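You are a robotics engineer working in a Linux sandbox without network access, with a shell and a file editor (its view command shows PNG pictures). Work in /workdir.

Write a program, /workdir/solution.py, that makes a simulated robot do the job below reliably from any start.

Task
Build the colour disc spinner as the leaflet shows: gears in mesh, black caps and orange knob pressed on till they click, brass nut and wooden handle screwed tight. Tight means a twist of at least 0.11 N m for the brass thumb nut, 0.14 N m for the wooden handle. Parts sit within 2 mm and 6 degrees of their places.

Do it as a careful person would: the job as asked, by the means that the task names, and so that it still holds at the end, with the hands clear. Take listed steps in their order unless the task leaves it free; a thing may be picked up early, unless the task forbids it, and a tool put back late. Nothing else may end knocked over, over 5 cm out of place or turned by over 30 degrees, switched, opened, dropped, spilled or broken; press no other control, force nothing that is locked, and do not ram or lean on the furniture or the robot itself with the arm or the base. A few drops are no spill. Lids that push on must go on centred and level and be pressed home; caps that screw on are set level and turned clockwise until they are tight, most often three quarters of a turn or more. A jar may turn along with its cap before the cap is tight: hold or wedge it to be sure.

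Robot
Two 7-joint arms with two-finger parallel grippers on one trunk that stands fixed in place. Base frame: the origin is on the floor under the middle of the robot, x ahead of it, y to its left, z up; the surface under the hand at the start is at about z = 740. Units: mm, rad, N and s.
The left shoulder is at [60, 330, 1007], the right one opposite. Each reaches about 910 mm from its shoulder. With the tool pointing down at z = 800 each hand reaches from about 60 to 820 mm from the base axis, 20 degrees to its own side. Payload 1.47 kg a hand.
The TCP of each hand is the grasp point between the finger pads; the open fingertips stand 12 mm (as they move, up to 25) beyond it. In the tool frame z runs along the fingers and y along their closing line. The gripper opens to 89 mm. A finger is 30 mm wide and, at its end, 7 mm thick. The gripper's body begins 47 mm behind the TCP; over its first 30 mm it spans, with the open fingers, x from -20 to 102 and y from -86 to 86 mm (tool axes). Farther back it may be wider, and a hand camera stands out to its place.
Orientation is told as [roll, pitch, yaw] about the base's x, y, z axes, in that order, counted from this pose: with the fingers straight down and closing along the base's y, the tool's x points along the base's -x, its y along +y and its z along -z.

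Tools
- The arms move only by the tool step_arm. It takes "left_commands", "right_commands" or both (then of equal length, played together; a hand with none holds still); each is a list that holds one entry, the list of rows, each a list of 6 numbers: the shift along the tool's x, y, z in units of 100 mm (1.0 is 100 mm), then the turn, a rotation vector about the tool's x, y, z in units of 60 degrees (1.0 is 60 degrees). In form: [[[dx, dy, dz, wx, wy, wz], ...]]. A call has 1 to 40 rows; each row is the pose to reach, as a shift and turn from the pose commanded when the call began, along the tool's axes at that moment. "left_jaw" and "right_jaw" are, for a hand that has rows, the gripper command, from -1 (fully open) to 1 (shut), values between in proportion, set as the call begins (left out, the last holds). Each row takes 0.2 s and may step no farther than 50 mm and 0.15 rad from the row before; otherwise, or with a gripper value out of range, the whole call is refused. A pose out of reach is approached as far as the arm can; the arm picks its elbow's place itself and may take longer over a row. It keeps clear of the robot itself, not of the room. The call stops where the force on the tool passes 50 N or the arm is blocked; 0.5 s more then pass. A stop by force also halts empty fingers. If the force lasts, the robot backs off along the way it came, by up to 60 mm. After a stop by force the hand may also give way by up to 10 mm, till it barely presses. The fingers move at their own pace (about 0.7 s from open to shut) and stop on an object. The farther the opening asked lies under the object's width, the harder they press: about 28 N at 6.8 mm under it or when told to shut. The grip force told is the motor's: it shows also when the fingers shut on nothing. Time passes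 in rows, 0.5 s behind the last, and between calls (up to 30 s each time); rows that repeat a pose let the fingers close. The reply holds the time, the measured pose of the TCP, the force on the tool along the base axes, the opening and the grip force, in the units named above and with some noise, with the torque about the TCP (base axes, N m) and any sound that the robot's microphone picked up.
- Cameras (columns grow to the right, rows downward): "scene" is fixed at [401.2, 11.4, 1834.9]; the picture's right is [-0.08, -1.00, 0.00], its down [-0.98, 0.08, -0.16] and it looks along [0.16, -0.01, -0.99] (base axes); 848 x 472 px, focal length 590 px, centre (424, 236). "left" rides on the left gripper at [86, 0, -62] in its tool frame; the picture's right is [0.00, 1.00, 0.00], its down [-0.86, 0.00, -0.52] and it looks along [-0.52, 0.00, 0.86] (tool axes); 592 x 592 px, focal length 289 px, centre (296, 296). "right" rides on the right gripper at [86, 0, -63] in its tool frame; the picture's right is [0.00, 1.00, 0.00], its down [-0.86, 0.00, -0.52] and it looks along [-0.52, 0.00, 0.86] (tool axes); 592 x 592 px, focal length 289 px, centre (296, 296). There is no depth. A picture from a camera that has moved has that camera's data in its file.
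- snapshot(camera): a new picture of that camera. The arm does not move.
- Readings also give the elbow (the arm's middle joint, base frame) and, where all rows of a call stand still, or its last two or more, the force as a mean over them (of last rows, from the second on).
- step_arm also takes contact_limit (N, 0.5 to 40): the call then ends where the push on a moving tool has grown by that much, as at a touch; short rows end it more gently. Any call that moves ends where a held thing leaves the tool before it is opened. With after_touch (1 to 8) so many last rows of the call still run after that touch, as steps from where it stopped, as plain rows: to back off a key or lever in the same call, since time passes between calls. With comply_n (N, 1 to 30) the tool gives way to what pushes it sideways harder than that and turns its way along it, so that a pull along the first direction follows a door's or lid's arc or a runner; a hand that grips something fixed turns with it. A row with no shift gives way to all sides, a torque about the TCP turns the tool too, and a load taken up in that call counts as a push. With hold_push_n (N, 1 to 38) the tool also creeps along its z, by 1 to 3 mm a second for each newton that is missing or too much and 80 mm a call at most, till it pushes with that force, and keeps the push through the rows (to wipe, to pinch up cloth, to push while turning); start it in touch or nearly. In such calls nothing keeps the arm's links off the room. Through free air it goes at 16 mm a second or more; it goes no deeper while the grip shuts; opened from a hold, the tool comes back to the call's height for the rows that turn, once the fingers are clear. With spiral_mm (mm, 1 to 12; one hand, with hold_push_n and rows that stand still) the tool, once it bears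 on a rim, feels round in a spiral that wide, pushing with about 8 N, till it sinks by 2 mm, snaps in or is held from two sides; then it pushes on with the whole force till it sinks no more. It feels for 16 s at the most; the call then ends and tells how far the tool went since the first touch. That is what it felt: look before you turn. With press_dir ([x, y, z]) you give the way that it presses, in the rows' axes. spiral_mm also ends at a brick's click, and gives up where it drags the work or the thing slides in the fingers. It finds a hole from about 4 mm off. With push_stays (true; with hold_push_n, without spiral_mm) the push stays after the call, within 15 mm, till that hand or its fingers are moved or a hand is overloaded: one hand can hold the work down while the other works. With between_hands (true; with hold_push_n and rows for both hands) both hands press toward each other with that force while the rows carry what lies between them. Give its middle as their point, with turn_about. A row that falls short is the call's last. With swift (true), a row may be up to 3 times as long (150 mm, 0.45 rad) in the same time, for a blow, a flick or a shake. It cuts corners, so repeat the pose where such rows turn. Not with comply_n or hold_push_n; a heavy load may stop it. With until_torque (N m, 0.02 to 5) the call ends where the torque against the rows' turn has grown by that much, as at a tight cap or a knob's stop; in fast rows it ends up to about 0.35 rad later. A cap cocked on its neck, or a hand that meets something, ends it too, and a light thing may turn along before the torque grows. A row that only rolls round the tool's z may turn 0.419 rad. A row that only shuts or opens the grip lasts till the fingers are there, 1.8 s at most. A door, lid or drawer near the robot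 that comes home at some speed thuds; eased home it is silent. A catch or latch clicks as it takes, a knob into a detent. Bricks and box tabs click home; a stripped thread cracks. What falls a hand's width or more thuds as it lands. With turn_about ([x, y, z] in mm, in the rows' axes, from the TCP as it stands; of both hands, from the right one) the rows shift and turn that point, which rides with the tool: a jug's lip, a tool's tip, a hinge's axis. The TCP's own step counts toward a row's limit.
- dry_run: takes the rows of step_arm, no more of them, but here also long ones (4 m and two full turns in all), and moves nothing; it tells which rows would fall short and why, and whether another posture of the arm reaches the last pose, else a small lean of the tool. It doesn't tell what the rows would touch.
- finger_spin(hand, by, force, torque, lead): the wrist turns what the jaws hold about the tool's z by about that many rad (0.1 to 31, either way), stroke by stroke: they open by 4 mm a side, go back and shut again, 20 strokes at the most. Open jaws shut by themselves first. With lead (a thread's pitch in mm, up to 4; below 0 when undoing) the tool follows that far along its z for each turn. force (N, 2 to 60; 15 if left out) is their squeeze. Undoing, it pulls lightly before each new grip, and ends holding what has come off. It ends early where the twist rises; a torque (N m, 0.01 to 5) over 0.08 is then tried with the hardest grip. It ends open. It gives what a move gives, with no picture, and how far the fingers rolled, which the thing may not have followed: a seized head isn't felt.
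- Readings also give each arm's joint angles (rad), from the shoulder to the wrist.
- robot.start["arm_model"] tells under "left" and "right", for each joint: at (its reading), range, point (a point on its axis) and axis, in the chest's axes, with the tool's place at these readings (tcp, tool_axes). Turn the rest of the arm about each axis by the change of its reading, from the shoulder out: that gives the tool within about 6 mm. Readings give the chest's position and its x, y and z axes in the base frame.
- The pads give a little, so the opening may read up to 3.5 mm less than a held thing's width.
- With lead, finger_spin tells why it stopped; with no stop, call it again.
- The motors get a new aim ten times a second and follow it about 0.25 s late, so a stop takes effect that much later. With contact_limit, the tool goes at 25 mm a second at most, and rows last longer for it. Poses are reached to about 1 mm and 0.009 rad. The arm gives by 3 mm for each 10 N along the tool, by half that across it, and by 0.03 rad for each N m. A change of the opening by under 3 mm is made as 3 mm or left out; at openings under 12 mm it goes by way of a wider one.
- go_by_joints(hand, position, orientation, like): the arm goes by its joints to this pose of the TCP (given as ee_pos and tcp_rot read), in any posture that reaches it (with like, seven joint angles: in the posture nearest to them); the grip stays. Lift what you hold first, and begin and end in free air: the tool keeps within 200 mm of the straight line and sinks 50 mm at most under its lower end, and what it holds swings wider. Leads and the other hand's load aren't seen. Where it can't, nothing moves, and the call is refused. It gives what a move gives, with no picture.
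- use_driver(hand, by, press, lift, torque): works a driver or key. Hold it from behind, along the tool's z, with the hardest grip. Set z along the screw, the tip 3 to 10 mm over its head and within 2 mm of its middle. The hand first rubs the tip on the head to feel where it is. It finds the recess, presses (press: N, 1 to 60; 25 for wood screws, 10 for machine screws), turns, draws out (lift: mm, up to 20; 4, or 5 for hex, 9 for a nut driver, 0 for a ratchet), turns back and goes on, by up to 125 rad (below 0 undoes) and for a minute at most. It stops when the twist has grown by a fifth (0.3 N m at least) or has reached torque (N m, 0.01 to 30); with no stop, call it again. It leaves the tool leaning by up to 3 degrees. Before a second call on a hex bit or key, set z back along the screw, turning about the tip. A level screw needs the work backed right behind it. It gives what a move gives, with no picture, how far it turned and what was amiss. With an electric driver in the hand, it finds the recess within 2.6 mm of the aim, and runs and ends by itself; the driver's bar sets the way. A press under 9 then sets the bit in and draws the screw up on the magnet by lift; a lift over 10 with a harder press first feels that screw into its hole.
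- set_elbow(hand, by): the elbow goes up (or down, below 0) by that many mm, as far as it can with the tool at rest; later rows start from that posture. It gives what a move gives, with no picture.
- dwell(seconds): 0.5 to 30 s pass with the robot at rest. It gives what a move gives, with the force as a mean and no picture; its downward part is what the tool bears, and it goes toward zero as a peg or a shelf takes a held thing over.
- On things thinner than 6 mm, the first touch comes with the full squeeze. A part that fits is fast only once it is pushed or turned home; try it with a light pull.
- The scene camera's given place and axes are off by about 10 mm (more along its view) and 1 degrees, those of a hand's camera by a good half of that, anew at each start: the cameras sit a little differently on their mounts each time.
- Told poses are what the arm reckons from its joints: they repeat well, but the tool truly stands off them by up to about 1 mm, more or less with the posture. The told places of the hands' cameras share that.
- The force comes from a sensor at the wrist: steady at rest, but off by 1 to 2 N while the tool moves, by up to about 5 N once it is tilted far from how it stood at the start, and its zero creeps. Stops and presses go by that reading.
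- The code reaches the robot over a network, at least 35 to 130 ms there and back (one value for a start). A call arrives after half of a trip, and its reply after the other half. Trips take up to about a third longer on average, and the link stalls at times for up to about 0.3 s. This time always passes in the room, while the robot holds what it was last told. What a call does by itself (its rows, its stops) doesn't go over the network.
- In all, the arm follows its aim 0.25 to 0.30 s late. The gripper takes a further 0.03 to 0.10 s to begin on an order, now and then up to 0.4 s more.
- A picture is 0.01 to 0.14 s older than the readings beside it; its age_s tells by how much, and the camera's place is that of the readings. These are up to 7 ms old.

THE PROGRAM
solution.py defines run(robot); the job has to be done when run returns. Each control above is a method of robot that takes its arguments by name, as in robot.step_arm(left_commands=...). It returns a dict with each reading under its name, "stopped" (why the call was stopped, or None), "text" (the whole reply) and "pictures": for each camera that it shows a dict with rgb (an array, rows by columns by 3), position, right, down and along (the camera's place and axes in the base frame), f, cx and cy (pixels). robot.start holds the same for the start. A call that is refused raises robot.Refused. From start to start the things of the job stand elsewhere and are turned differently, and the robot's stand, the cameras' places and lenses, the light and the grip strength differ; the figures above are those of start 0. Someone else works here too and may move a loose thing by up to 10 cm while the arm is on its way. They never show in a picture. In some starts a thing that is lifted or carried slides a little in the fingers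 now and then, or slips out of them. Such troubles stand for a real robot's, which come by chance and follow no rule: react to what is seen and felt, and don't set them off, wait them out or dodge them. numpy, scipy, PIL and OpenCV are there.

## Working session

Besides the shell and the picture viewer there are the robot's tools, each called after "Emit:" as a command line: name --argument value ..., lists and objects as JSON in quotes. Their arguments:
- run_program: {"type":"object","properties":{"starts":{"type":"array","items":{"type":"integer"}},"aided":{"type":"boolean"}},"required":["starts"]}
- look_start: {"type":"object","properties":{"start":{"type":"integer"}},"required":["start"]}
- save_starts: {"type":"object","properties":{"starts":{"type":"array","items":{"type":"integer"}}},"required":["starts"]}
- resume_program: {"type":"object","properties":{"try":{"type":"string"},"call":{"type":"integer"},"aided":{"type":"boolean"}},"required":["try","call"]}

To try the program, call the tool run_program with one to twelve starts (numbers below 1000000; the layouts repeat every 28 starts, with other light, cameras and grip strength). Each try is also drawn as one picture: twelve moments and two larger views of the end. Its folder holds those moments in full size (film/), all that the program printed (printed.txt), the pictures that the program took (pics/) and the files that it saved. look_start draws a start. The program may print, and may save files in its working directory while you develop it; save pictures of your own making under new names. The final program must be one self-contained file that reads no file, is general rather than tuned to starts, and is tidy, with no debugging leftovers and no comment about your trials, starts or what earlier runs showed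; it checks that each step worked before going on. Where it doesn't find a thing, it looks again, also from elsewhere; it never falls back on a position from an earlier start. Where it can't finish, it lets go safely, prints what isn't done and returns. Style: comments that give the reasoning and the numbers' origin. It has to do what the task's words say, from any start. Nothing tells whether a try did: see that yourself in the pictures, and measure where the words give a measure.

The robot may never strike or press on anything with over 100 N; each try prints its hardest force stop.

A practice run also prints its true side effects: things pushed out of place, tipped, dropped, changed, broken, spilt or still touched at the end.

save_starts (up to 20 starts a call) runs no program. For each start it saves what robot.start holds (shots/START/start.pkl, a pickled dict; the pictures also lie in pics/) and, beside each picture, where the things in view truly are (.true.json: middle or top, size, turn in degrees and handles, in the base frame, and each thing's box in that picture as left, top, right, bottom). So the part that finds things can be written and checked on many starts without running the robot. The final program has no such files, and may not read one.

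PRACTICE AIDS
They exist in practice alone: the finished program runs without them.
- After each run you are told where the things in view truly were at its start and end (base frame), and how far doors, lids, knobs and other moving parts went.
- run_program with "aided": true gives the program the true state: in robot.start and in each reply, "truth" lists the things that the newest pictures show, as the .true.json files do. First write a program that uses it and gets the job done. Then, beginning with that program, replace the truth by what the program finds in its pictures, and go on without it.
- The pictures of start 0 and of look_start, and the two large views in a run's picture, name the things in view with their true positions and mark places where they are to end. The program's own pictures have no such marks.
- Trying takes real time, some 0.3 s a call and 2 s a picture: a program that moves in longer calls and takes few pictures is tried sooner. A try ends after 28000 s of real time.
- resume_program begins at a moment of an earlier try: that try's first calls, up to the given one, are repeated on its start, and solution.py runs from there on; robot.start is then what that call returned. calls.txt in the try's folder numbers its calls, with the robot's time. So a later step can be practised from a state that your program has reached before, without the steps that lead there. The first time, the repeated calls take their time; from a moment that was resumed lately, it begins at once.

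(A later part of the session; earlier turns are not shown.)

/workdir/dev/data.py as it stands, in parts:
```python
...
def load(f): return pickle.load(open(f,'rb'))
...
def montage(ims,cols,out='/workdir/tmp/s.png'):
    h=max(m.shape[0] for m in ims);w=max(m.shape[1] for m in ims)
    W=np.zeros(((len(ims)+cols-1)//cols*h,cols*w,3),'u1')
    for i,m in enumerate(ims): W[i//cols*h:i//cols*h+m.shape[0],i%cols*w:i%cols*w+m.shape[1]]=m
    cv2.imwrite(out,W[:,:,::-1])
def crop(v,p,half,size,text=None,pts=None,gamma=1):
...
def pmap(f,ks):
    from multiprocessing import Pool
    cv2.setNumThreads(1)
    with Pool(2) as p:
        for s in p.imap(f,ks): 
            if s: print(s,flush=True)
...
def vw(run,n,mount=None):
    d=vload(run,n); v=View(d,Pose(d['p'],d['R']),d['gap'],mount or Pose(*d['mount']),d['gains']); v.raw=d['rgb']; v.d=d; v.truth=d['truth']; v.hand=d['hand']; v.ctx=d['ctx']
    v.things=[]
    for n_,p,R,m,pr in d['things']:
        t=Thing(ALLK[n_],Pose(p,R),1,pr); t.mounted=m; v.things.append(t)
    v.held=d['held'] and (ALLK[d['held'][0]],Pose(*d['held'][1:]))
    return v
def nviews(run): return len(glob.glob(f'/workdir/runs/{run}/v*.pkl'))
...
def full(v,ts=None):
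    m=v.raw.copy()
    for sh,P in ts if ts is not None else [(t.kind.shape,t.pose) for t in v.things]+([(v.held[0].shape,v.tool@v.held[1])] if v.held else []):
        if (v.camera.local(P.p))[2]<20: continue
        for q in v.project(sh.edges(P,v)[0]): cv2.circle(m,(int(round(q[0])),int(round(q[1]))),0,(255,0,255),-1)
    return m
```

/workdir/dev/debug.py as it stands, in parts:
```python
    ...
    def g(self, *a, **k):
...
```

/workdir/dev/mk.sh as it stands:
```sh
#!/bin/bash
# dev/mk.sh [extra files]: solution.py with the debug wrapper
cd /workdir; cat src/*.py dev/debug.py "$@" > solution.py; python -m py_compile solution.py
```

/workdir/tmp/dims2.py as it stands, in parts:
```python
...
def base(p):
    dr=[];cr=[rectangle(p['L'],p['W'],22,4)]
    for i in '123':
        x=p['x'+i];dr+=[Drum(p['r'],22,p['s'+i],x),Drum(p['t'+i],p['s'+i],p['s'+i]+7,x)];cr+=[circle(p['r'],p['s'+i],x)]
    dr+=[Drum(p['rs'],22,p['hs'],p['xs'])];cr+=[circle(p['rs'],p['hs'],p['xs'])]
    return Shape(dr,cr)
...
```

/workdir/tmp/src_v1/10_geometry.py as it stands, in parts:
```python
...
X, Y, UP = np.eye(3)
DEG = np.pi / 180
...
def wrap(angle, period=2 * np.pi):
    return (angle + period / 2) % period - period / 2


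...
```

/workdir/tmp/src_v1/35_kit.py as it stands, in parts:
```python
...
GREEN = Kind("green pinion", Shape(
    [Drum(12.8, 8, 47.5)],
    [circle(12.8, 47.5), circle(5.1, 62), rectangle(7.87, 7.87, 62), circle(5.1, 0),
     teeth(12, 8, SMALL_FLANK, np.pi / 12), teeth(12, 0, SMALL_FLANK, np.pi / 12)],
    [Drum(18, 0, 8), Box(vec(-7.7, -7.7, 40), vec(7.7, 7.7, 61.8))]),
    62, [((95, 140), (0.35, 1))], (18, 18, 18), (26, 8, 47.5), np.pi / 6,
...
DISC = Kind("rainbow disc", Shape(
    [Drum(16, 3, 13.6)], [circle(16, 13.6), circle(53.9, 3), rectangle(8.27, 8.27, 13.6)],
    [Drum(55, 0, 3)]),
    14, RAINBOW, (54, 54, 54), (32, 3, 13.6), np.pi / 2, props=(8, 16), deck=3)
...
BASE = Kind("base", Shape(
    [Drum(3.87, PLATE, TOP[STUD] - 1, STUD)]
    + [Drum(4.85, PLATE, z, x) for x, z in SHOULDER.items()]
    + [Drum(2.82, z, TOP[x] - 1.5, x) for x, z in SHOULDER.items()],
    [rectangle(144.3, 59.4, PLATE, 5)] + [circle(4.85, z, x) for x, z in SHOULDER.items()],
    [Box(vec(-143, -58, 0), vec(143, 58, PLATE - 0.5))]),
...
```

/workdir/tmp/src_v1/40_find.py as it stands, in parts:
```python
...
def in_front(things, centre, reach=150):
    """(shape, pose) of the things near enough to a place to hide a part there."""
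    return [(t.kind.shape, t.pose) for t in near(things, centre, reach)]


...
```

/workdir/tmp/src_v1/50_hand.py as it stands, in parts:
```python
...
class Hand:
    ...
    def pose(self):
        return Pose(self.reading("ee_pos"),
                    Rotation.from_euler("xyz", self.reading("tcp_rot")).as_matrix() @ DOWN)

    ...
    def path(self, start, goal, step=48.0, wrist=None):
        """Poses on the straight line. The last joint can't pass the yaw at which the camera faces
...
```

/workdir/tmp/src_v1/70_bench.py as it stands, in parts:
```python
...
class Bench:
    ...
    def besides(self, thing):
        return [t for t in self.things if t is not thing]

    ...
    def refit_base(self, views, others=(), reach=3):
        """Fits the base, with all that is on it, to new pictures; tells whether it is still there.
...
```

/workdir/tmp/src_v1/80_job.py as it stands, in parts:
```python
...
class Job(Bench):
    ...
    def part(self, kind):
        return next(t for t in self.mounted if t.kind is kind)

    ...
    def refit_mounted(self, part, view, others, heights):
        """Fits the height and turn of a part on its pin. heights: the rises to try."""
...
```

```bash
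cd /workdir; for r in runs/02[0-9]_start*; do if [ -f $r/log.txt ]; then echo "== $r"; grep -E "refit_mounted green|catches" $r/log.txt | cut -c1-200; fi; done | head -150
```

```text
== runs/020_start0
[ 679.1 #282]   -> refit_mounted green pinion d=[-0.01 -0.06  0.96] yaw -42.8->-43.6 s=0.55 | true d=[ 0.23  0.2  -0.33] tilt 0 yaw -44.0 foot 772.0 cpu 0.1
[1244.6 #540]   -> refit_mounted green pinion d=[-0.08  0.08 -0.  ] yaw -43.6->-49.7 s=0.65 | true d=[ 0.01 -0.64  0.08] tilt 0 yaw -50.0 foot 772.0 cpu 0.1
== runs/020_start10
== runs/020_start11
[ 562.3 #218]   -> refit_mounted green pinion d=[-0.03  0.02  0.77] yaw -32.5->-2.8 s=0.48 | true d=[-0.58  0.99 -0.11] tilt 0 yaw -33.0 foot 772.0 cpu 0.1
[1060.0 #425]   -> refit_mounted green pinion d=[ 0.03  0.16 -0.  ] yaw -3.3->50.4 s=0.29 | true d=[-0.51 -3.83  0.6 ] tilt 0 yaw -45.0 foot 772.0 cpu 0.1
== runs/020_start19
== runs/020_start2
== runs/020_start22
== runs/020_start25
== runs/020_start4
== runs/020_start5
== runs/020_start6
== runs/020_start7
== runs/020_start8
[ 831.0 #342]   -> refit_mounted green pinion d=[0.03 0.12 0.86] yaw 63.0->63.4 s=0.49  cpu 0.1
[1064.3 #447]   -> refit_mounted green pinion d=[-0.01  0.12 -0.  ] yaw 63.2->58.3 s=0.51 | true d=[ 0.17 -0.42  0.02] tilt 0 yaw -123.0 foot 772.0 cpu 0.1
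== runs/021_start10
[ 565.2 #237]   -> refit_mounted green pinion d=[-0.01  0.01  1.05] yaw -59.6->-60.0 s=0.56 | true d=[ 0.31 -0.08  0.15] tilt 0 yaw 120.0 foot 772.0 cpu 0.1
[ 781.0 #359]   -> refit_mounted green pinion d=[ 0.01 -0.05 -0.  ] yaw -60.2->-57.6 s=0.68 | true d=[-0.76 -1.38 -0.3 ] tilt 0 yaw 123.0 foot 772.0 cpu 0.1
== runs/021_start19
[ 702.0 #315]   -> refit_mounted green pinion d=[-0.06  0.01  0.68] yaw 64.9->66.2 s=0.63 | true d=[-0.56  0.48 -0.61] tilt 0 yaw 66.0 foot 772.0 cpu 0.1
[ 995.5 #453]   -> refit_mounted green pinion d=[-0.27 -0.08  0.01] yaw 65.9->52.5 s=0.58 | true d=[-0.11  0.76 -0.3 ] tilt 0 yaw 52.0 foot 772.0 cpu 0.1
== runs/021_start2
[ 552.2 #255]   -> refit_mounted green pinion d=[-0.02  0.02  1.15] yaw 4.0->2.8 s=0.53 | true d=[-0.11  0.02 -0.2 ] tilt 0 yaw 3.0 foot 772.0 cpu 0.1
[1144.3 #564]   -> refit_mounted green pinion d=[-0.29 -0.37  0.01] yaw 2.6->-2.0 s=0.61 | true d=[-1.63  1.19 -0.27] tilt 0 yaw -2.0 foot 772.0 cpu 0.1
== runs/021_start22
[ 681.6 #329]   -> refit_mounted green pinion d=[0.2  0.23 1.29] yaw -60.5->-60.9 s=0.56 | true d=[-0.86  0.5  -0.46] tilt 0 yaw -151.0 foot 772.0 cpu 0.1
[ 916.5 #447]   -> refit_mounted green pinion d=[ 0.56 -0.08 -0.01] yaw -60.8->-51.2 s=0.58 | true d=[-1.64 -0.26 -0.16] tilt 0 yaw -141.0 foot 772.0 cpu 0.1
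== runs/021_start25
[ 302.9 #118]   !! slide_on it catches 39 mm over its place
[ 528.6 #234]   -> refit_mounted green pinion d=[0.02 0.1  0.72] yaw -10.3->-9.3 s=0.50 | true d=[-0.77 -0.13 -0.13] tilt 0 yaw -9.0 foot 772.0 cpu 0.1
[ 816.6 #373]   -> refit_mounted green pinion d=[-0.17  0.39 -0.01] yaw -9.2->-16.7 s=0.63 | true d=[ 0.18 -1.67 -0.16] tilt 0 yaw -17.0 foot 772.0 cpu 0.1
== runs/021_start4
[ 435.9 #179]   !! slide_on it catches 11 mm over its place
== runs/021_start5
[ 547.9 #228]   -> refit_mounted green pinion d=[ 0.03 -0.04  1.02] yaw 12.1->14.1 s=0.52 | true d=[0.04 0.03 0.01] tilt 0 yaw 14.0 foot 772.0 cpu 0.1
[ 841.3 #366]   -> refit_mounted green pinion d=[ 0.05  0.22 -0.  ] yaw 14.3->5.2 s=0.56 | true d=[ 0.1  -0.9  -0.37] tilt 0 yaw 5.0 foot 772.0 cpu 0.1
== runs/021_start6
== runs/021_start7
[ 884.4 #395]   -> refit_mounted green pinion d=[0.09 0.16 1.82] yaw -4.4->-4.2 s=0.52 | true d=[-0.23 -0.38 -0.31] tilt 0 yaw 86.0 foot 772.0 cpu 0.1
[ 889.2 #397]   -> refit_mounted green pinion d=[-0.15 -0.07  0.1 ] yaw -4.4->-4.3 s=0.54 | true d=[-0.36 -1.05  0.14] tilt 0 yaw 86.0 foot 772.0 cpu 0.1
[1367.5 #631]   -> refit_mounted green pinion d=[-0.14  0.14  0.  ] yaw -4.1->-11.9 s=0.63 | true d=[-0.71 -1.   -0.71] tilt 0 yaw 78.0 foot 772.0 cpu 0.1
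== runs/022_start13
[ 652.2 #311]   -> refit_mounted green pinion d=[ 0.18  0.42 -1.81] yaw -22.7->-32.9 s=0.50 | true d=[-3.03 -0.19  0.2 ] tilt 0 yaw -123.0 foot 772.0 cpu 0.1
[ 657.1 #313]   -> refit_mounted green pinion d=[-0.01 -0.02 -0.88] yaw -24.8->-32.2 s=0.54 | true d=[-1.2  -1.75 -0.19] tilt 0 yaw -123.0 foot 772.0 cpu 0.1
[ 946.4 #468]   -> refit_mounted green pinion d=[-0.15  0.39 -0.01] yaw -32.1->-37.9 s=0.64 | true d=[-0.1  -1.96 -0.61] tilt 0 yaw -128.0 foot 772.0 cpu 0.1
== runs/022_start15
[ 760.3 #375]   -> refit_mounted green pinion d=[-0.03  0.01  1.52] yaw -52.5->-52.1 s=0.53 | true d=[0.49 0.81 0.01] tilt 0 yaw 38.0 foot 772.0 cpu 0.1
[ 765.0 #377]   -> refit_mounted green pinion d=[-0.07  0.1   0.96] yaw -52.2->-51.9 s=0.55 | true d=[ 0.28 -0.03  0.31] tilt 0 yaw 38.0 foot 772.0 cpu 0.1
[1086.0 #538]   -> refit_mounted green pinion d=[-0.07 -0.08  0.  ] yaw -52.2->-51.0 s=0.58 | true d=[-0.46  0.17 -0.46] tilt 0 yaw 39.0 foot 772.0 cpu 0.1
== runs/022_start16
[ 372.4 #155]   !! slide_on it catches 38 mm over its place
[ 397.2 #169]   !! slide_on it catches 46 mm over its place
[ 554.3 #251]   -> refit_mounted green pinion d=[-0.07 -0.04  0.86] yaw -28.2->-28.6 s=0.50 | true d=[-0.2   0.14 -0.05] tilt 0 yaw 62.0 foot 772.0 cpu 0.1
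[1022.2 #473]   -> refit_mounted green pinion d=[ 0.18  0.18 -0.  ] yaw -28.3->-27.9 s=0.60 | true d=[-1.19 -1.1  -0.34] tilt 0 yaw 62.0 foot 772.0 cpu 0.1
== runs/022_start17
[ 558.6 #246]   -> refit_mounted green pinion d=[0.02 0.05 0.44] yaw -79.4->-79.2 s=0.62 | true d=[-0.19  0.5  -0.16] tilt 0 yaw -169.0 foot 772.0 cpu 0.1
[ 802.2 #365]   -> refit_mounted green pinion d=[ 0.05  0.13 -0.  ] yaw -79.3->-75.2 s=0.65 | true d=[ 0.26 -0.47 -0.02] tilt 0 yaw -165.0 foot 772.0 cpu 0.1
== runs/022_start18
[ 504.6 #218]   -> refit_mounted green pinion d=[0.07 0.03 0.77] yaw -53.8->-54.3 s=0.57 | true d=[ 0.18  0.55 -0.53] tilt 0 yaw -144.0 foot 772.0 cpu 0.1
[ 769.0 #365]   -> refit_mounted green pinion d=[ 0.13  0.27 -0.01] yaw -54.3->-46.1 s=0.60 | true d=[-0.04 -1.36 -0.33] tilt 0 yaw -136.0 foot 772.0 cpu 0.1
== runs/022_start20
[ 778.6 #356]   -> refit_mounted green pinion d=[-0.01  0.01  0.63] yaw -22.2->-23.3 s=0.53 | true d=[-1.21  0.18 -0.36] tilt 0 yaw -113.0 foot 772.0 cpu 0.1
[1030.9 #480]   -> refit_mounted green pinion d=[-0.24 -0.02  0.  ] yaw -23.2->-33.9 s=0.62 | true d=[-0.93 -0.16  0.12] tilt 0 yaw -124.0 foot 772.0 cpu 0.1
== runs/022_start21
[ 585.8 #249]   -> refit_mounted green pinion d=[-0.19 -0.09  1.19] yaw 93.9->96.6 s=0.55  cpu 0.1
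[ 796.0 #354]   -> refit_mounted green pinion d=[-0.4   0.07  0.01] yaw 96.8->86.7 s=0.56 | true d=[-0.21 -1.23 -0.09] tilt 0 yaw -4.0 foot 772.0 cpu 0.1
== runs/022_start4
[ 933.5 #423]   -> refit_mounted green pinion d=[0.08 0.13 0.95] yaw -16.2->13.9 s=0.56 | true d=[-0.84  0.22  0.18] tilt 0 yaw -106.0 foot 772.0 cpu 0.1
[1301.7 #610]   -> refit_mounted green pinion d=[ 0.2   0.33 -0.01] yaw 13.5->77.5 s=0.53 | true d=[-0.54 -3.02 -0.33] tilt 0 yaw -102.0 foot 772.0 cpu 0.1
== runs/022_start6
[ 683.3 #311]   -> refit_mounted green pinion d=[0.06 0.09 0.96] yaw -21.5->-20.9 s=0.63 | true d=[ 0.31 -0.32 -0.17] tilt 0 yaw 159.0 foot 772.0 cpu 0.1
[ 961.9 #448]   -> refit_mounted green pinion d=[-0.4   0.19  0.01] yaw -20.9->-28.1 s=0.59 | true d=[-0.61 -0.02  0.05] tilt 0 yaw 151.0 foot 772.0 cpu 0.1
== runs/023_start23
[ 643.3 #293]   -> refit_mounted green pinion d=[-0.01 -0.02  1.04] yaw -40.0->-39.4 s=0.60 | true d=[-0.67  0.33 -0.13] tilt 0 yaw -129.0 foot 772.0 cpu 0.1
[ 872.2 #412]   -> refit_mounted green pinion d=[-0.28  0.24  0.  ] yaw -39.3->-42.4 s=0.60 | true d=[ 0.69 -0.44  0.87] tilt 0 yaw -133.0 foot 772.0 cpu 0.1
== runs/023_start24
== runs/023_start26
[ 534.2 #226]   -> refit_mounted green pinion d=[0.01 0.2  0.57] yaw -33.5->-33.7 s=0.62 | true d=[-1.56 -0.15 -0.72] tilt 0 yaw 56.0 foot 772.0 cpu 0.1
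[ 758.5 #335]   -> refit_mounted green pinion d=[ 0.01  0.11 -0.  ] yaw -34.1->-32.4 s=0.64 | true d=[-0.01 -1.55 -0.23] tilt 0 yaw 57.0 foot 772.0 cpu 0.1
== runs/023_start27
[ 620.5 #282]   -> refit_mounted green pinion d=[-0.03  0.01  0.71] yaw -25.6->-24.5 s=0.56 | true d=[-0.78  0.44 -0.07] tilt 0 yaw -25.0 foot 772.0 cpu 0.1
[ 816.5 #384]   -> refit_mounted green pinion d=[-0.24 -0.31  0.01] yaw -24.6->-27.1 s=0.67 | true d=[ 0.07 -1.39 -0.2 ] tilt 0 yaw -27.0 foot 772.0 cpu 0.1
== runs/023_start30
[ 466.5 #204]   -> refit_mounted green pinion d=[0.03 0.02 1.22] yaw -7.5->-7.5 s=0.56 | true d=[-0.32 -0.11 -0.11] tilt 0 yaw -7.0 foot 772.0 cpu 0.1
== runs/023_start38
[ 583.8 #266]   -> refit_mounted green pinion d=[-0.19 -0.13  3.5 ] yaw 0.6->4.7 s=0.25 | true d=[1.64 0.42 0.08] tilt 0 yaw -170.0 foot 772.0 cpu 0.1
[ 588.6 #268]   -> refit_mounted green pinion d=[-0.03 -0.06  2.01] yaw 2.3->10.0 s=0.52 | true d=[0.35 0.79 0.15] tilt 0 yaw -170.0 foot 772.0 cpu 0.1
[ 597.3 #271]   -> refit_mounted green pinion d=[-0.07  0.22 -1.3 ] yaw 1.0->8.8 s=0.56 | true d=[1.67 0.43 0.04] tilt 0 yaw -170.0 foot 772.0 cpu 0.0
[ 761.5 #359]   -> refit_mounted green pinion d=[-0.04  0.02  0.  ] yaw 11.0->10.3 s=0.66 | true d=[-1.26 -1.07 -0.8 ] tilt 0 yaw -170.0 foot 772.0 cpu 0.1
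== runs/023_start44
[ 564.8 #255]   -> refit_mounted green pinion d=[-0.07  0.01  1.35] yaw -56.9->-56.2 s=0.58 | true d=[-0.62  0.07 -0.33] tilt 0 yaw 34.0 foot 772.0 cpu 0.1
[ 569.5 #257]   -> refit_mounted green pinion d=[-0.13 -0.    0.81] yaw -56.7->-56.1 s=0.62 | true d=[-0.74 -0.11 -0.49] tilt 0 yaw 34.0 foot 772.0 cpu 0.1
[ 927.6 #442]   -> refit_mounted green pinion d=[-0.27  0.09  0.01] yaw -55.8->-67.3 s=0.64 | true d=[-0.61  0.17 -0.12] tilt 0 yaw 22.0 foot 772.0 cpu 0.1
== runs/023_start62
[ 505.7 #219]   -> refit_mounted green pinion d=[0.03 0.03 1.24] yaw -53.6->-52.4 s=0.64 | true d=[-0.38  0.35 -0.26] tilt 0 yaw 128.0 foot 772.0 cpu 0.1
[ 788.0 #356]   -> refit_mounted green pinion d=[-0.02  0.27 -0.  ] yaw -52.5->17.2 s=0.54 | true d=[ 0.43 -1.22 -0.23] tilt 0 yaw 107.0 foot 772.0 cpu 0.1
== runs/024_start1
[ 960.9 #429]   -> refit_mounted green pinion d=[0.11 0.03 1.58] yaw -29.2->-29.1 s=0.56 | true d=[ 0.26  0.1  -0.36] tilt 0 yaw 151.0 foot 772.0 cpu 0.1
[ 965.8 #431]   -> refit_mounted green pinion d=[-0.06  0.11  0.44] yaw -29.1->-29.1 s=0.57 | true d=[ 0.24 -0.1  -0.09] tilt 0 yaw 151.0 foot 772.0 cpu 0.1
[1511.1 #715]   -> refit_mounted green pinion d=[-0.51 -0.35  0.01] yaw -29.1->-33.2 s=0.67 | true d=[-0.44  0.25 -0.1 ] tilt 0 yaw 148.0 foot 772.0 cpu 0.1
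== runs/024_start11
[ 582.0 #252]   -> refit_mounted green pinion d=[0.01 0.09 0.68] yaw 92.5->122.6 s=0.44 | true d=[-0.87  0.91 -0.37] tilt 0 yaw 3.0 foot 772.0 cpu 0.1
== runs/024_start12
== runs/024_start3
[ 823.7 #363]   -> refit_mounted green pinion d=[0.2  0.12 1.23] yaw 34.9->34.9 s=0.61 | true d=[-0.82 -0.2  -0.57] tilt 0 yaw -145.0 foot 772.0 cpu 0.1
[1530.3 #723]   -> refit_mounted green pinion d=[ 0.31  0.37 -0.  ] yaw 36.0->32.0 s=0.66 | true d=[-1.1   0.06 -0.11] tilt 0 yaw -148.0 foot 772.0 cpu 0.1
== runs/024_start30
== runs/024_start9
[ 562.2 #255]   -> refit_mounted green pinion d=[-0.    0.04  1.4 ] yaw -61.4->-62.1 s=0.62 | true d=[-0.45 -0.21 -0.29] tilt 0 yaw 28.0 foot 772.0 cpu 0.1
[ 567.0 #257]   -> refit_mounted green pinion d=[-0.1   0.05  0.75] yaw -61.5->-2.1 s=0.64 | true d=[-0.2  -0.78  0.31] tilt 0 yaw 28.0 foot 772.0 cpu 0.1
[1076.6 #529]   -> refit_mounted green pinion d=[ 0.65 -0.22 -0.02] yaw -1.5->33.6 s=0.59 | true d=[-1.36  1.16  0.3 ] tilt 0 yaw 34.0 foot 772.0 cpu 0.1
== runs/025_start12
== runs/026_start11
[1607.9 #221]   -> refit_mounted green pinion d=[-0.31 -0.11  0.01] yaw 122.2->163.8 s=0.38 | true d=[ 0.55  0.38 -0.84] tilt 0 yaw -20.0 foot 772.0 cpu 0.1
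== runs/027_start112
[ 535.8 #237]   -> refit_mounted green pinion d=[-0.08  0.02  1.72] yaw 25.6->25.8 s=0.53 | true d=[-0.31  0.18 -0.42] tilt 0 yaw 26.0 foot 772.0 cpu 0.1
[ 540.5 #239]   -> refit_mounted green pinion d=[-0.16  0.02 -0.1 ] yaw 25.7->26.1 s=0.53 | true d=[-0.29 -1.34 -0.01] tilt 0 yaw 26.0 foot 772.0 cpu 0.1
[1103.7 #525]   -> refit_mounted green pinion d=[-0.   -0.03  0.  ] yaw 24.1->85.0 s=0.28 | true d=[ 2.74 -0.71  0.15] tilt 0 yaw 10.0 foot 772.0 cpu 0.1
[1126.8 #536]   !! slide_on it catches 15 mm over its place
[1131.8 #539]   -> refit_mounted green pinion d=[-0.02  0.12 -0.  ] yaw 87.3->101.4 s=0.64 | true d=[-0.45 -1.36 -0.2 ] tilt 0 yaw 11.0 foot 772.0 cpu 0.1
== runs/027_start114
[ 473.5 #213]   -> refit_mounted green pinion d=[0.21 0.25 1.19] yaw 25.9->85.8 s=0.57 | true d=[-1.45 -0.04 -0.23] tilt 0 yaw 26.0 foot 772.0 cpu 0.1
[ 853.6 #412]   -> refit_mounted green pinion d=[-0.31  0.23  0.01] yaw 85.7->113.5 s=0.53 | true d=[-1.58 -0.    0.25] tilt 0 yaw 23.0 foot 772.0 cpu 0.1
== runs/027_start117
[ 551.2 #234]   -> refit_mounted green pinion d=[-0.03  0.07  0.58] yaw 10.8->12.5 s=0.55 | true d=[-1.19 -0.03 -0.49] tilt 0 yaw 12.0 foot 772.0 cpu 0.1
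[ 845.5 #383]   -> refit_mounted green pinion d=[-0.27  0.17  0.  ] yaw 12.2->9.7 s=0.57 | true d=[-0.79 -0.61  0.03] tilt 0 yaw 9.0 foot 772.0 cpu 0.1
== runs/027_start119
[ 707.8 #315]   -> refit_mounted green pinion d=[0.07 0.14 1.18] yaw -30.9->-31.4 s=0.58 | true d=[-1.4  -0.41 -0.44] tilt 0 yaw 58.0 foot 772.0 cpu 0.1
[1120.8 #513]   -> refit_mounted green pinion d=[ 0.13  0.25 -0.  ] yaw -31.1->-29.0 s=0.65 | true d=[-1.81 -0.87  0.17] tilt 0 yaw 61.0 foot 772.0 cpu 0.1
== runs/027_start120
[ 697.3 #293]   -> refit_mounted green pinion d=[-0.03  0.05  1.53] yaw 90.0->91.5 s=0.64 | true d=[ 0.02  0.56 -0.49] tilt 0 yaw -88.0 foot 772.0 cpu 0.1
[ 702.2 #295]   -> refit_mounted green pinion d=[-0.09  0.08  1.23] yaw 90.0->91.7 s=0.66 | true d=[0.34 0.   0.21] tilt 0 yaw -88.0 foot 772.0 cpu 0.1
[ 910.8 #398]   -> refit_mounted green pinion d=[-0.37  0.1   0.01] yaw 91.7->78.2 s=0.65 | true d=[ 0.66 -1.24 -0.58] tilt 0 yaw -102.0 foot 772.0 cpu 0.1
== runs/027_start122
[ 536.6 #227]   -> refit_mounted green pinion d=[ 0.21  0.27 -1.44] yaw -17.9->-21.1 s=0.46 | true d=[-1.58 -0.56 -0.04] tilt 0 yaw 159.0 foot 772.0 cpu 0.1
[ 541.5 #229]   -> refit_mounted green pinion d=[-0.   -0.04  0.75] yaw -19.4->-21.4 s=0.47 | true d=[-0.27 -0.76 -1.14] tilt 0 yaw 159.0 foot 772.0 cpu 0.1
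[ 946.0 #422]   -> refit_mounted green pinion d=[ 0.18 -0.04 -0.  ] yaw -21.9->-18.8 s=0.55 | true d=[0.25 0.01 0.15] tilt 0 yaw 161.0 foot 772.0 cpu 0.1
== runs/027_start126
[ 549.3 #237]   -> refit_mounted green pinion d=[0.   0.11 1.48] yaw -33.2->-32.3 s=0.59 | true d=[ 0.37 -0.64 -0.45] tilt 0 yaw 148.0 foot 772.0 cpu 0.1
[ 554.1 #239]   -> refit_mounted green pinion d=[-0.14 -0.14 -0.06] yaw -33.1->-31.4 s=0.60 | true d=[-0.02 -0.99 -0.25] tilt 0 yaw 148.0 foot 772.0 cpu 0.1
[ 763.5 #348]   -> refit_mounted green pinion d=[ 0.16  0.16 -0.01] yaw -31.4->-29.8 s=0.64 | true d=[-0.62 -1.29 -0.32] tilt 0 yaw 150.0 foot 772.0 cpu 0.1
== runs/027_start131
[ 866.5 #398]   -> refit_mounted green pinion d=[-0.06 -0.06  1.65] yaw 119.4->120.1 s=0.63 | true d=[ 0.53 -0.07  0.05] tilt 0 yaw 120.0 foot 772.0 cpu 0.1
[ 871.3 #400]   -> refit_mounted green pinion d=[-0.3   0.12  0.56] yaw 119.3->120.5 s=0.63 | true d=[ 0.86 -0.64  0.12] tilt 0 yaw 120.0 foot 772.0 cpu 0.1
[1191.5 #554]   -> refit_mounted green pinion d=[-0.05  0.07 -0.  ] yaw 120.4->119.9 s=0.60 | true d=[ 0.27 -0.63 -0.2 ] tilt 0 yaw 120.0 foot 772.0 cpu 0.1
== runs/027_start134
[ 575.7 #253]   -> refit_mounted green pinion d=[-0.07 -0.05  0.8 ] yaw -39.1->21.6 s=0.56 | true d=[-0.43  1.03 -0.43] tilt 0 yaw -128.0 foot 772.0 cpu 0.1
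```

```bash
cd /workdir; cat > tmp/sq.py <<'E'
from data import *
import re
out=[]
for r in sorted(os.path.basename(x) for x in glob.glob('/workdir/runs/02[0-7]_start*')):
    for n in range(nviews(r)):
        try: d=load(f'/workdir/runs/{r}/v{n:03d}.pkl')
        except Exception: continue
        if d['ctx']=='aim_at' and d['held'] and d['held'][0]==DISC.name and d['truth']:
            q=[t for t in d['truth'] if 'green' in t['name']]
            if q: out.append((r,n,q[0]['yaw']))
pickle.dump(out,open('/workdir/tmp/sq.pkl','wb')); print(len(out),out)
E
dev/mk.sh; dev/py tmp/sq.py; sed -n 95,150p src/70_bench.py
```

```text
43 [('020_start0', 143, -50.0), ('020_start11', 96, -45.0), ('020_start8', 110, -123.0), ('021_start10', 94, 123.0), ('021_start19', 115, 52.0), ('021_start2', 139, -2.0), ('021_start2', 156, -2.0), ('021_start22', 126, -141.0), ('021_start25', 85, -17.0), ('021_start5', 88, 5.0), ('021_start7', 186, 78.0), ('022_start13', 132, -128.0), ('022_start15', 147, 39.0), ('022_start16', 108, 62.0), ('022_start17', 96, -165.0), ('022_start18', 93, -136.0), ('022_start20', 134, -124.0), ('022_start21', 85, -4.0), ('022_start4', 176, -102.0), ('022_start6', 112, 151.0), ('023_start23', 105, -133.0), ('023_start26', 78, 57.0), ('023_start27', 99, -27.0), ('023_start38', 95, -170.0), ('023_start44', 119, 22.0), ('023_start62', 84, 107.0), ('024_start1', 230, 148.0), ('024_start3', 228, -148.0), ('024_start9', 160, 34.0), ('026_start11', 82, -20.0), ('027_start112', 130, 10.0), ('027_start112', 131, 11.0), ('027_start114', 111, 23.0), ('027_start117', 97, 9.0), ('027_start119', 135, 61.0), ('027_start120', 94, -102.0), ('027_start122', 114, 161.0), ('027_start126', 91, 150.0), ('027_start131', 157, 120.0), ('027_start134', 112, -123.0), ('027_start134', 113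, -120.0), ('027_start134', 117, -116.0), ('027_start134', 118, -114.0)]
                hand.gains = white_balance([picture for picture, _, _ in shots])
            views += [View(*shot, hand.mount, hand.gains) for shot in shots]
        self.surveys += 1
        if not (self.base and self.refit_base(views, reach=9)):
            self.find_base(views)
        known = [self.base] + self.mounted
        before = [t for t in self.things if t not in known]
        self.things = known + find_flat_things(FURNITURE, views, known, before)
        wanted = list(KIT)
        for part in self.mounted:
            wanted.remove(part.kind)
        self.things += find_parts(wanted, views, self.things, self.refuted, before)
        if sought and not self.loose(sought):
            views += self.look_round()
            self.things += find_stray(sought, views, self.things, self.refuted, self.base)
        self.stale = False

    def look_round(self):
        """Pictures of the base from six sides, from well above all that may lie on it."""
        views = []
        for hand, (yaw, aside) in product(self.hands, ((-90, 70), (-150, 0), (30, 0))):
            with suppress(NoWay):
                spot = self.base.pose.p + vec(0, aside * hand.side, 50)
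                views.append(self.look_at(hand, spot, 100, yaw * DEG * hand.side))
        return views

    def find_base(self, views):
        found = find_flat_things([BASE], views, [])
        if not found:
            raise Trouble("the base is nowhere to be seen")
        if self.base is None:
            self.base = found[0]
        elif self.mounted:       # parts hide the axles that tell its ends apart
            turned = wrap(found[0].pose.yaw - self.base.pose.yaw, np.pi)
            self.put_base(Pose(found[0].pose.p, turn(UP * turned) @ self.base.pose.R))
        else:
            self.put_base(found[0].pose)

    def put_base(self, pose):
        change = pose @ self.base.pose.inverse()
        for thing in [self.base] + self.mounted:
            thing.pose = change @ thing.pose

    def refit_base(self, views, others=(), reach=3):
        """Fits the base, with all that is on it, to new pictures; tells whether it is still there.
        Its height may give a little, because the tool's told place is off by up to 1 mm."""
        group = Group([(t.kind.shape, self.base.pose.inverse() @ t.pose)
                       for t in [self.base] + self.mounted])
        pose = Pose(at_height(self.base.pose.p, TABLE), turn(UP * self.base.pose.yaw))
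        starts = [pose.turned(UP * a) for a in np.arange(-reach, reach + 1, 1.5) / 150]
        pose = search(group, starts, grid((reach, reach, 0), 1), views, 1, others)[0]
        result = fit(group, pose, views, [3, 3, 0.4, 1e-4, 1e-4, 0.05], others=others)
        if result.score > 0.25:
            self.put_base(result.pose)
        return result.score > 0.25
```

```bash
cd /workdir; cat > tmp/sq2.py <<'E'
from data import *
L=load('/workdir/tmp/sq.pkl')
ims=[]
for r,n,y in L:
    v=vw(r,n); g=[t for t in v.things if t.kind is GREEN and t.mounted][0]
    ims.append(crop(v,g.pose@(UP*50),55,200,f'{r} {n}'))
montage(ims,8)
v=vw('027_start134',112); a=full(v); v=vw('027_start134',113); b=full(v); v=vw('027_start134',117); c=full(v);v=vw('027_start112',130); d=full(v)
montage([a,b,c,d],2,'/workdir/tmp/s2.png')
E
dev/py tmp/sq2.py
```

```text
(no output)
```

View /workdir/tmp/s.png

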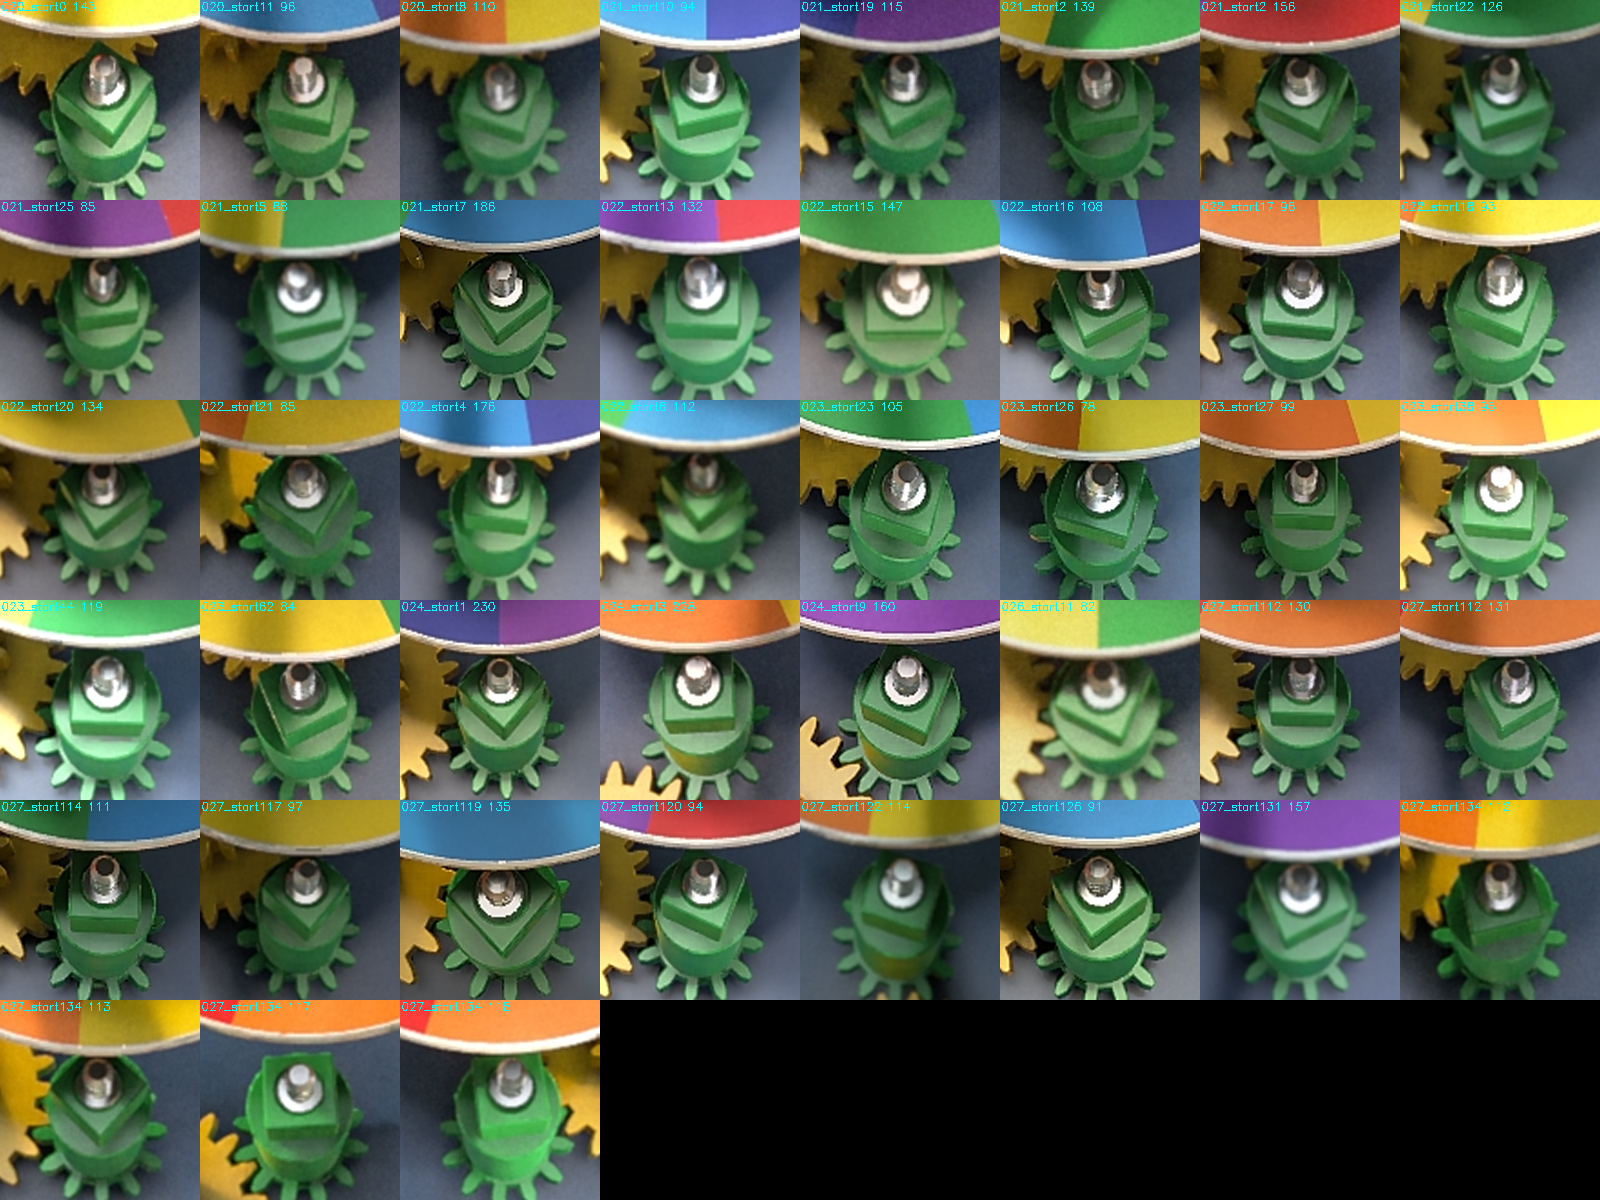

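View /workdir/tmp/s2.png

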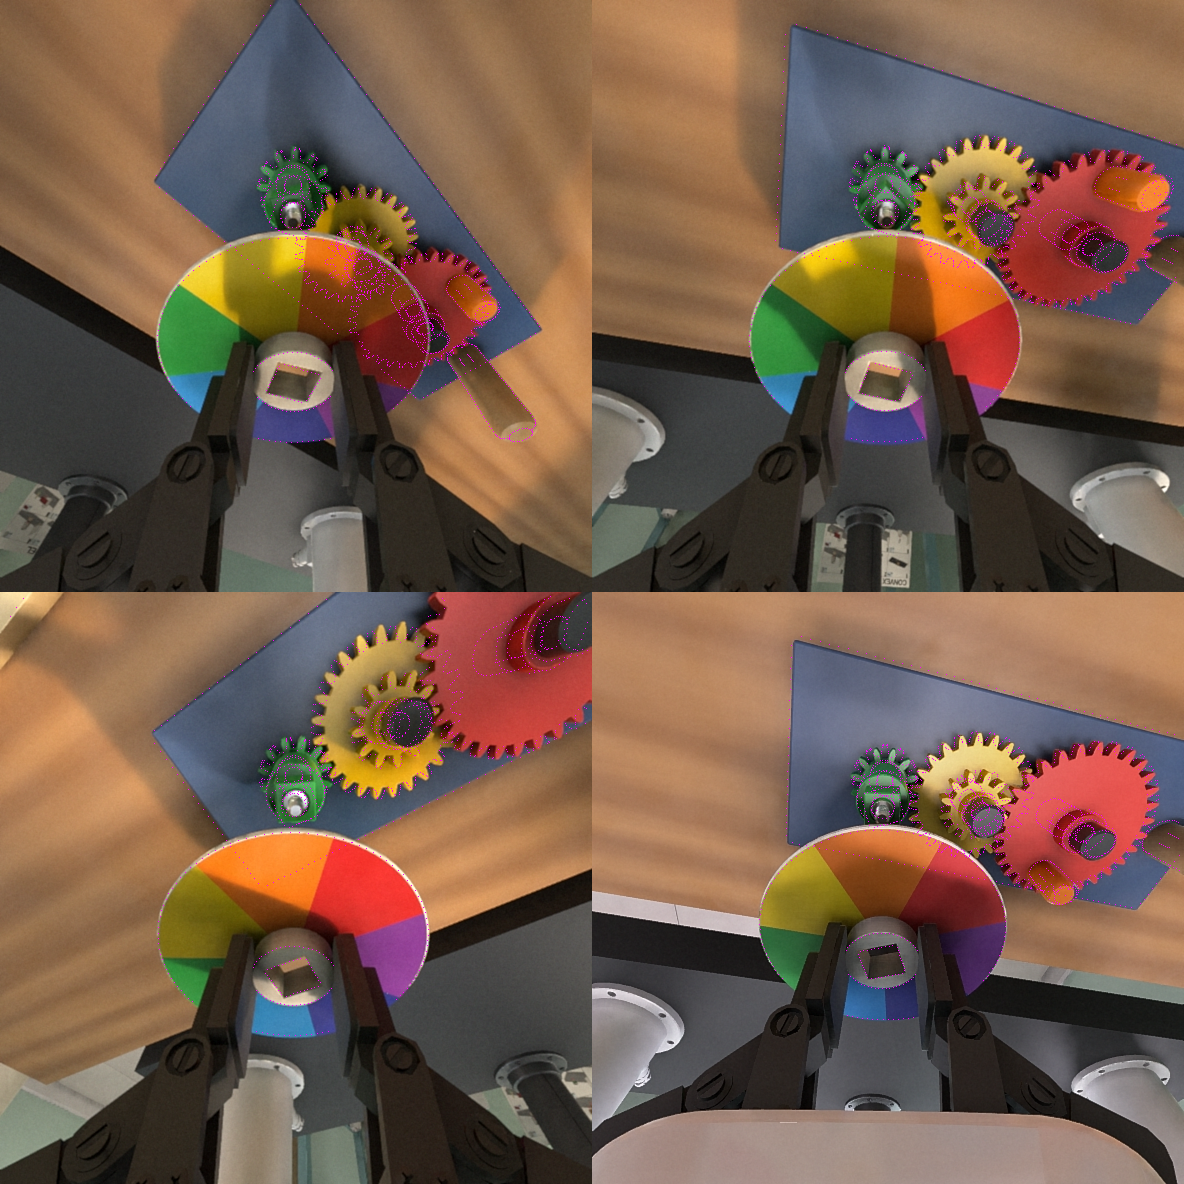

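```bash
cd /workdir; cat > tmp/sq3.py <<'E'
from data import *
L=load('/workdir/tmp/sq.pkl')
def job(v):
    j=Job.__new__(Job); j.things=v.things; j.base=[t for t in v.things if t.kind is BASE][0]; return j
def one(a):
    r,n,y=a
    v=vw(r,n); j=job(v); held=[(DISC.shape,v.tool@v.held[1])]
    p0=j.base.pose
    ok=j.refit_base([v],held,4.5)
    g=j.part(GREEN); others=in_front(j.besides(g),g.middle)+held
    res=j.refit_mounted(g,v,others,[0])
    q=[t for t in v.truth if 'green' in t['name']][0]; b=[t for t in v.truth if 'spinner base' in t['name']]
    e=wrap(res.pose.yaw-y*DEG,np.pi/2)/DEG
    return f"{r} {n} ok={ok} basemove {j.base.pose.p-p0.p} {(j.base.pose.yaw-p0.yaw)/DEG:.1f} baseyawerr {wrap(j.base.pose.yaw-b[0]['yaw']*DEG,np.pi)/DEG if b else np.nan:.1f} d={g.middle-q['centre']} err {e:.1f} s={res.score:.2f}"+' <<<<'*int(abs(e)>3)
pmap(one,L)
E
dev/py tmp/sq3.py
```

```text
020_start0 143 ok=True basemove [-0.47  0.03  0.63] 0.1 baseyawerr -0.1 d=[ 0.01 -0.64  0.07] err 0.3 s=0.65
020_start11 96 ok=True basemove [-1.05 -2.26  1.26] -0.4 baseyawerr -0.5 d=[-0.47 -3.85  0.57] err 6.7 s=0.29 <<<<
020_start8 110 ok=True basemove [0.17 0.18 0.47] 0.1 baseyawerr 0.0 d=[ 0.05 -0.41 -0.01] err 1.2 s=0.51
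021_start10 94 ok=True basemove [-0.17 -0.4  -0.13] 0.1 baseyawerr -0.2 d=[-0.82 -1.73 -0.51] err -0.4 s=0.68
021_start19 115 ok=True basemove [-1.09  0.23  0.28] 0.1 baseyawerr -0.2 d=[-0.11  0.55 -0.41] err 0.8 s=0.57
021_start2 139 ok=True basemove [-0.37 -0.59  0.06] 0.0 baseyawerr 0.1 d=[-1.09 -0.43 -0.49] err 0.4 s=0.59
021_start2 156 ok=True basemove [-0.79  0.56 -0.43] 0.1 baseyawerr 0.1 d=[-1.62  0.35 -0.76] err 0.8 s=0.63
021_start22 126 ok=True basemove [-0.43 -0.27  0.27] 0.0 baseyawerr -0.5 d=[-0.84 -0.98 -0.31] err 0.5 s=0.59
021_start25 85 ok=True basemove [-0.84 -1.5   0.33] 0.0 baseyawerr 0.4 d=[ 0.19 -1.71 -0.07] err 0.4 s=0.63
021_start5 88 ok=True basemove [-0.45 -0.49  0.39] 0.0 baseyawerr 0.4 d=[ 0.09 -0.91 -0.36] err 0.1 s=0.56
021_start7 186 ok=True basemove [-0.6  -0.09 -0.06] 0.3 baseyawerr 0.5 d=[-1.33 -0.97 -0.73] err 0.0 s=0.63
022_start13 132 ok=True basemove [ 0.14 -0.15  0.5 ] 0.2 baseyawerr -0.2 d=[-0.1  -1.96 -0.62] err 0.1 s=0.65
022_start15 147 ok=True basemove [-0.55  0.11 -0.05] -0.1 baseyawerr 0.3 d=[-0.47  0.16 -0.44] err -0.0 s=0.58
022_start16 108 ok=True basemove [-0.34 -0.35 -0.47] 0.1 baseyawerr 0.4 d=[-1.18 -1.09 -0.34] err 0.1 s=0.60
022_start17 96 ok=True basemove [-0.42 -0.33 -0.3 ] -0.1 baseyawerr -0.6 d=[ 0.28 -0.42 -0.13] err -0.2 s=0.65
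022_start18 93 ok=True basemove [ 0.02 -0.61 -0.06] -0.0 baseyawerr -0.2 d=[-0.05 -1.4  -0.3 ] err -0.1 s=0.59
022_start20 134 ok=True basemove [-0.9  -0.14  0.4 ] 0.2 baseyawerr -0.2 d=[-0.9  -0.47 -0.08] err 0.4 s=0.62
022_start21 85 ok=True basemove [-0.69  1.96 -0.06] -0.1 baseyawerr 0.4 d=[-0.13  0.38 -0.29] err -1.1 s=0.47
022_start4 176 ok=True basemove [ 0.22 -1.08 -0.  ] 0.1 baseyawerr -0.5 d=[-0.53 -3.01 -0.34] err -0.5 s=0.52
022_start6 112 ok=True basemove [-2.17 -0.68 -0.34] -0.1 baseyawerr -0.4 d=[-0.5  -0.19  0.27] err 1.1 s=0.58
023_start23 105 ok=True basemove [0.28 0.31 1.17] -0.1 baseyawerr 0.2 d=[ 0.68 -0.43  0.87] err 0.6 s=0.60
023_start26 78 ok=True basemove [ 0.61 -0.28 -0.06] 0.3 baseyawerr 0.5 d=[-0.01 -1.54 -0.23] err 0.6 s=0.64
023_start27 99 ok=True basemove [-0.89 -1.13 -0.21] 0.1 baseyawerr 0.3 d=[ 0.15 -2.3  -0.31] err 0.1 s=0.68
023_start38 95 ok=True basemove [ 0.26 -0.03 -0.6 ] 0.3 baseyawerr 0.5 d=[-1.26 -1.06 -0.8 ] err 0.2 s=0.66
023_start44 119 ok=True basemove [-0.46  0.83  0.4 ] 0.1 baseyawerr 0.3 d=[-0.6   0.17 -0.11] err 0.7 s=0.64
023_start62 84 ok=True basemove [-0.55 -0.06  0.2 ] -0.0 baseyawerr 0.1 d=[ 0.43 -1.22 -0.23] err 0.2 s=0.54
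024_start1 230 ok=True basemove [-1.84 -0.11  0.17] -0.5 baseyawerr -0.5 d=[-1.03 -0.74  0.05] err -0.3 s=0.69
024_start3 228 ok=True basemove [0.73 3.18 0.11] 1.3 baseyawerr 1.2 d=[-1.29  2.8  -0.38] err -6.6 s=0.35 <<<<
024_start9 160 ok=True basemove [0.09 2.05 0.34] 1.1 baseyawerr 1.3 d=[-2.22  1.24  0.24] err 30.3 s=0.31 <<<<
026_start11 82 ok=True basemove [-0.2   1.09  0.1 ] 0.5 baseyawerr 0.7 d=[-0.74  0.89 -0.72] err -0.1 s=0.57
027_start112 130 ok=True basemove [-1.57 -0.21  0.45] 0.1 baseyawerr 0.1 d=[-1.2  -0.38  0.28] err 1.0 s=0.69
027_start112 131 ok=True basemove [ 0.16 -0.71 -0.32] 2.4 baseyawerr 0.1 d=[-0.47 -1.37 -0.17] err 0.5 s=0.63
027_start114 111 ok=True basemove [-1.04 -0.16 -0.03] -0.2 baseyawerr -0.3 d=[-1.58 -0.02  0.25] err 0.5 s=0.53
027_start117 97 ok=True basemove [-0.51 -0.27  0.81] -0.1 baseyawerr -0.4 d=[-0.79 -0.62  0.07] err 0.7 s=0.58
027_start119 135 ok=True basemove [-0.29 -0.17 -0.39] -0.2 baseyawerr -0.4 d=[-1.05 -1.29 -0.12] err 0.5 s=0.59
027_start120 94 ok=True basemove [-0.01  0.52  0.51] 0.0 baseyawerr 0.4 d=[ 0.67 -1.34 -0.6 ] err 0.3 s=0.66
027_start122 114 ok=True basemove [-0.17 -0.26 -0.06] -0.1 baseyawerr -0.1 d=[0.24 0.   0.12] err 0.3 s=0.55
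027_start126 91 ok=True basemove [ 0.99 -0.12  0.45] 0.7 baseyawerr 0.6 d=[-0.51 -0.95 -0.16] err 0.1 s=0.63
027_start131 157 ok=True basemove [-0.1  -0.13 -0.28] -0.1 baseyawerr -0.1 d=[ 0.27 -0.63 -0.2 ] err -0.1 s=0.60
027_start134 112 ok=True basemove [-0.57 -0.15  0.38] 0.5 baseyawerr 0.2 d=[-2.71 -1.11 -0.16] err -32.3 s=0.35 <<<<
027_start134 113 ok=True basemove [-0.63 -0.95  0.22] 1.8 baseyawerr 1.6 d=[-3.46 -0.89 -0.22] err -7.6 s=0.28 <<<<
027_start134 117 ok=False basemove [0. 0. 0.] 0.0 baseyawerr -0.0 d=[-0.84  0.92 -0.48] err -0.4 s=0.54
027_start134 118 ok=True basemove [ 0.07 -1.54 -0.87] 0.3 baseyawerr -0.3 d=[ 0.32  0.2  -0.51] err 1.4 s=0.56
```

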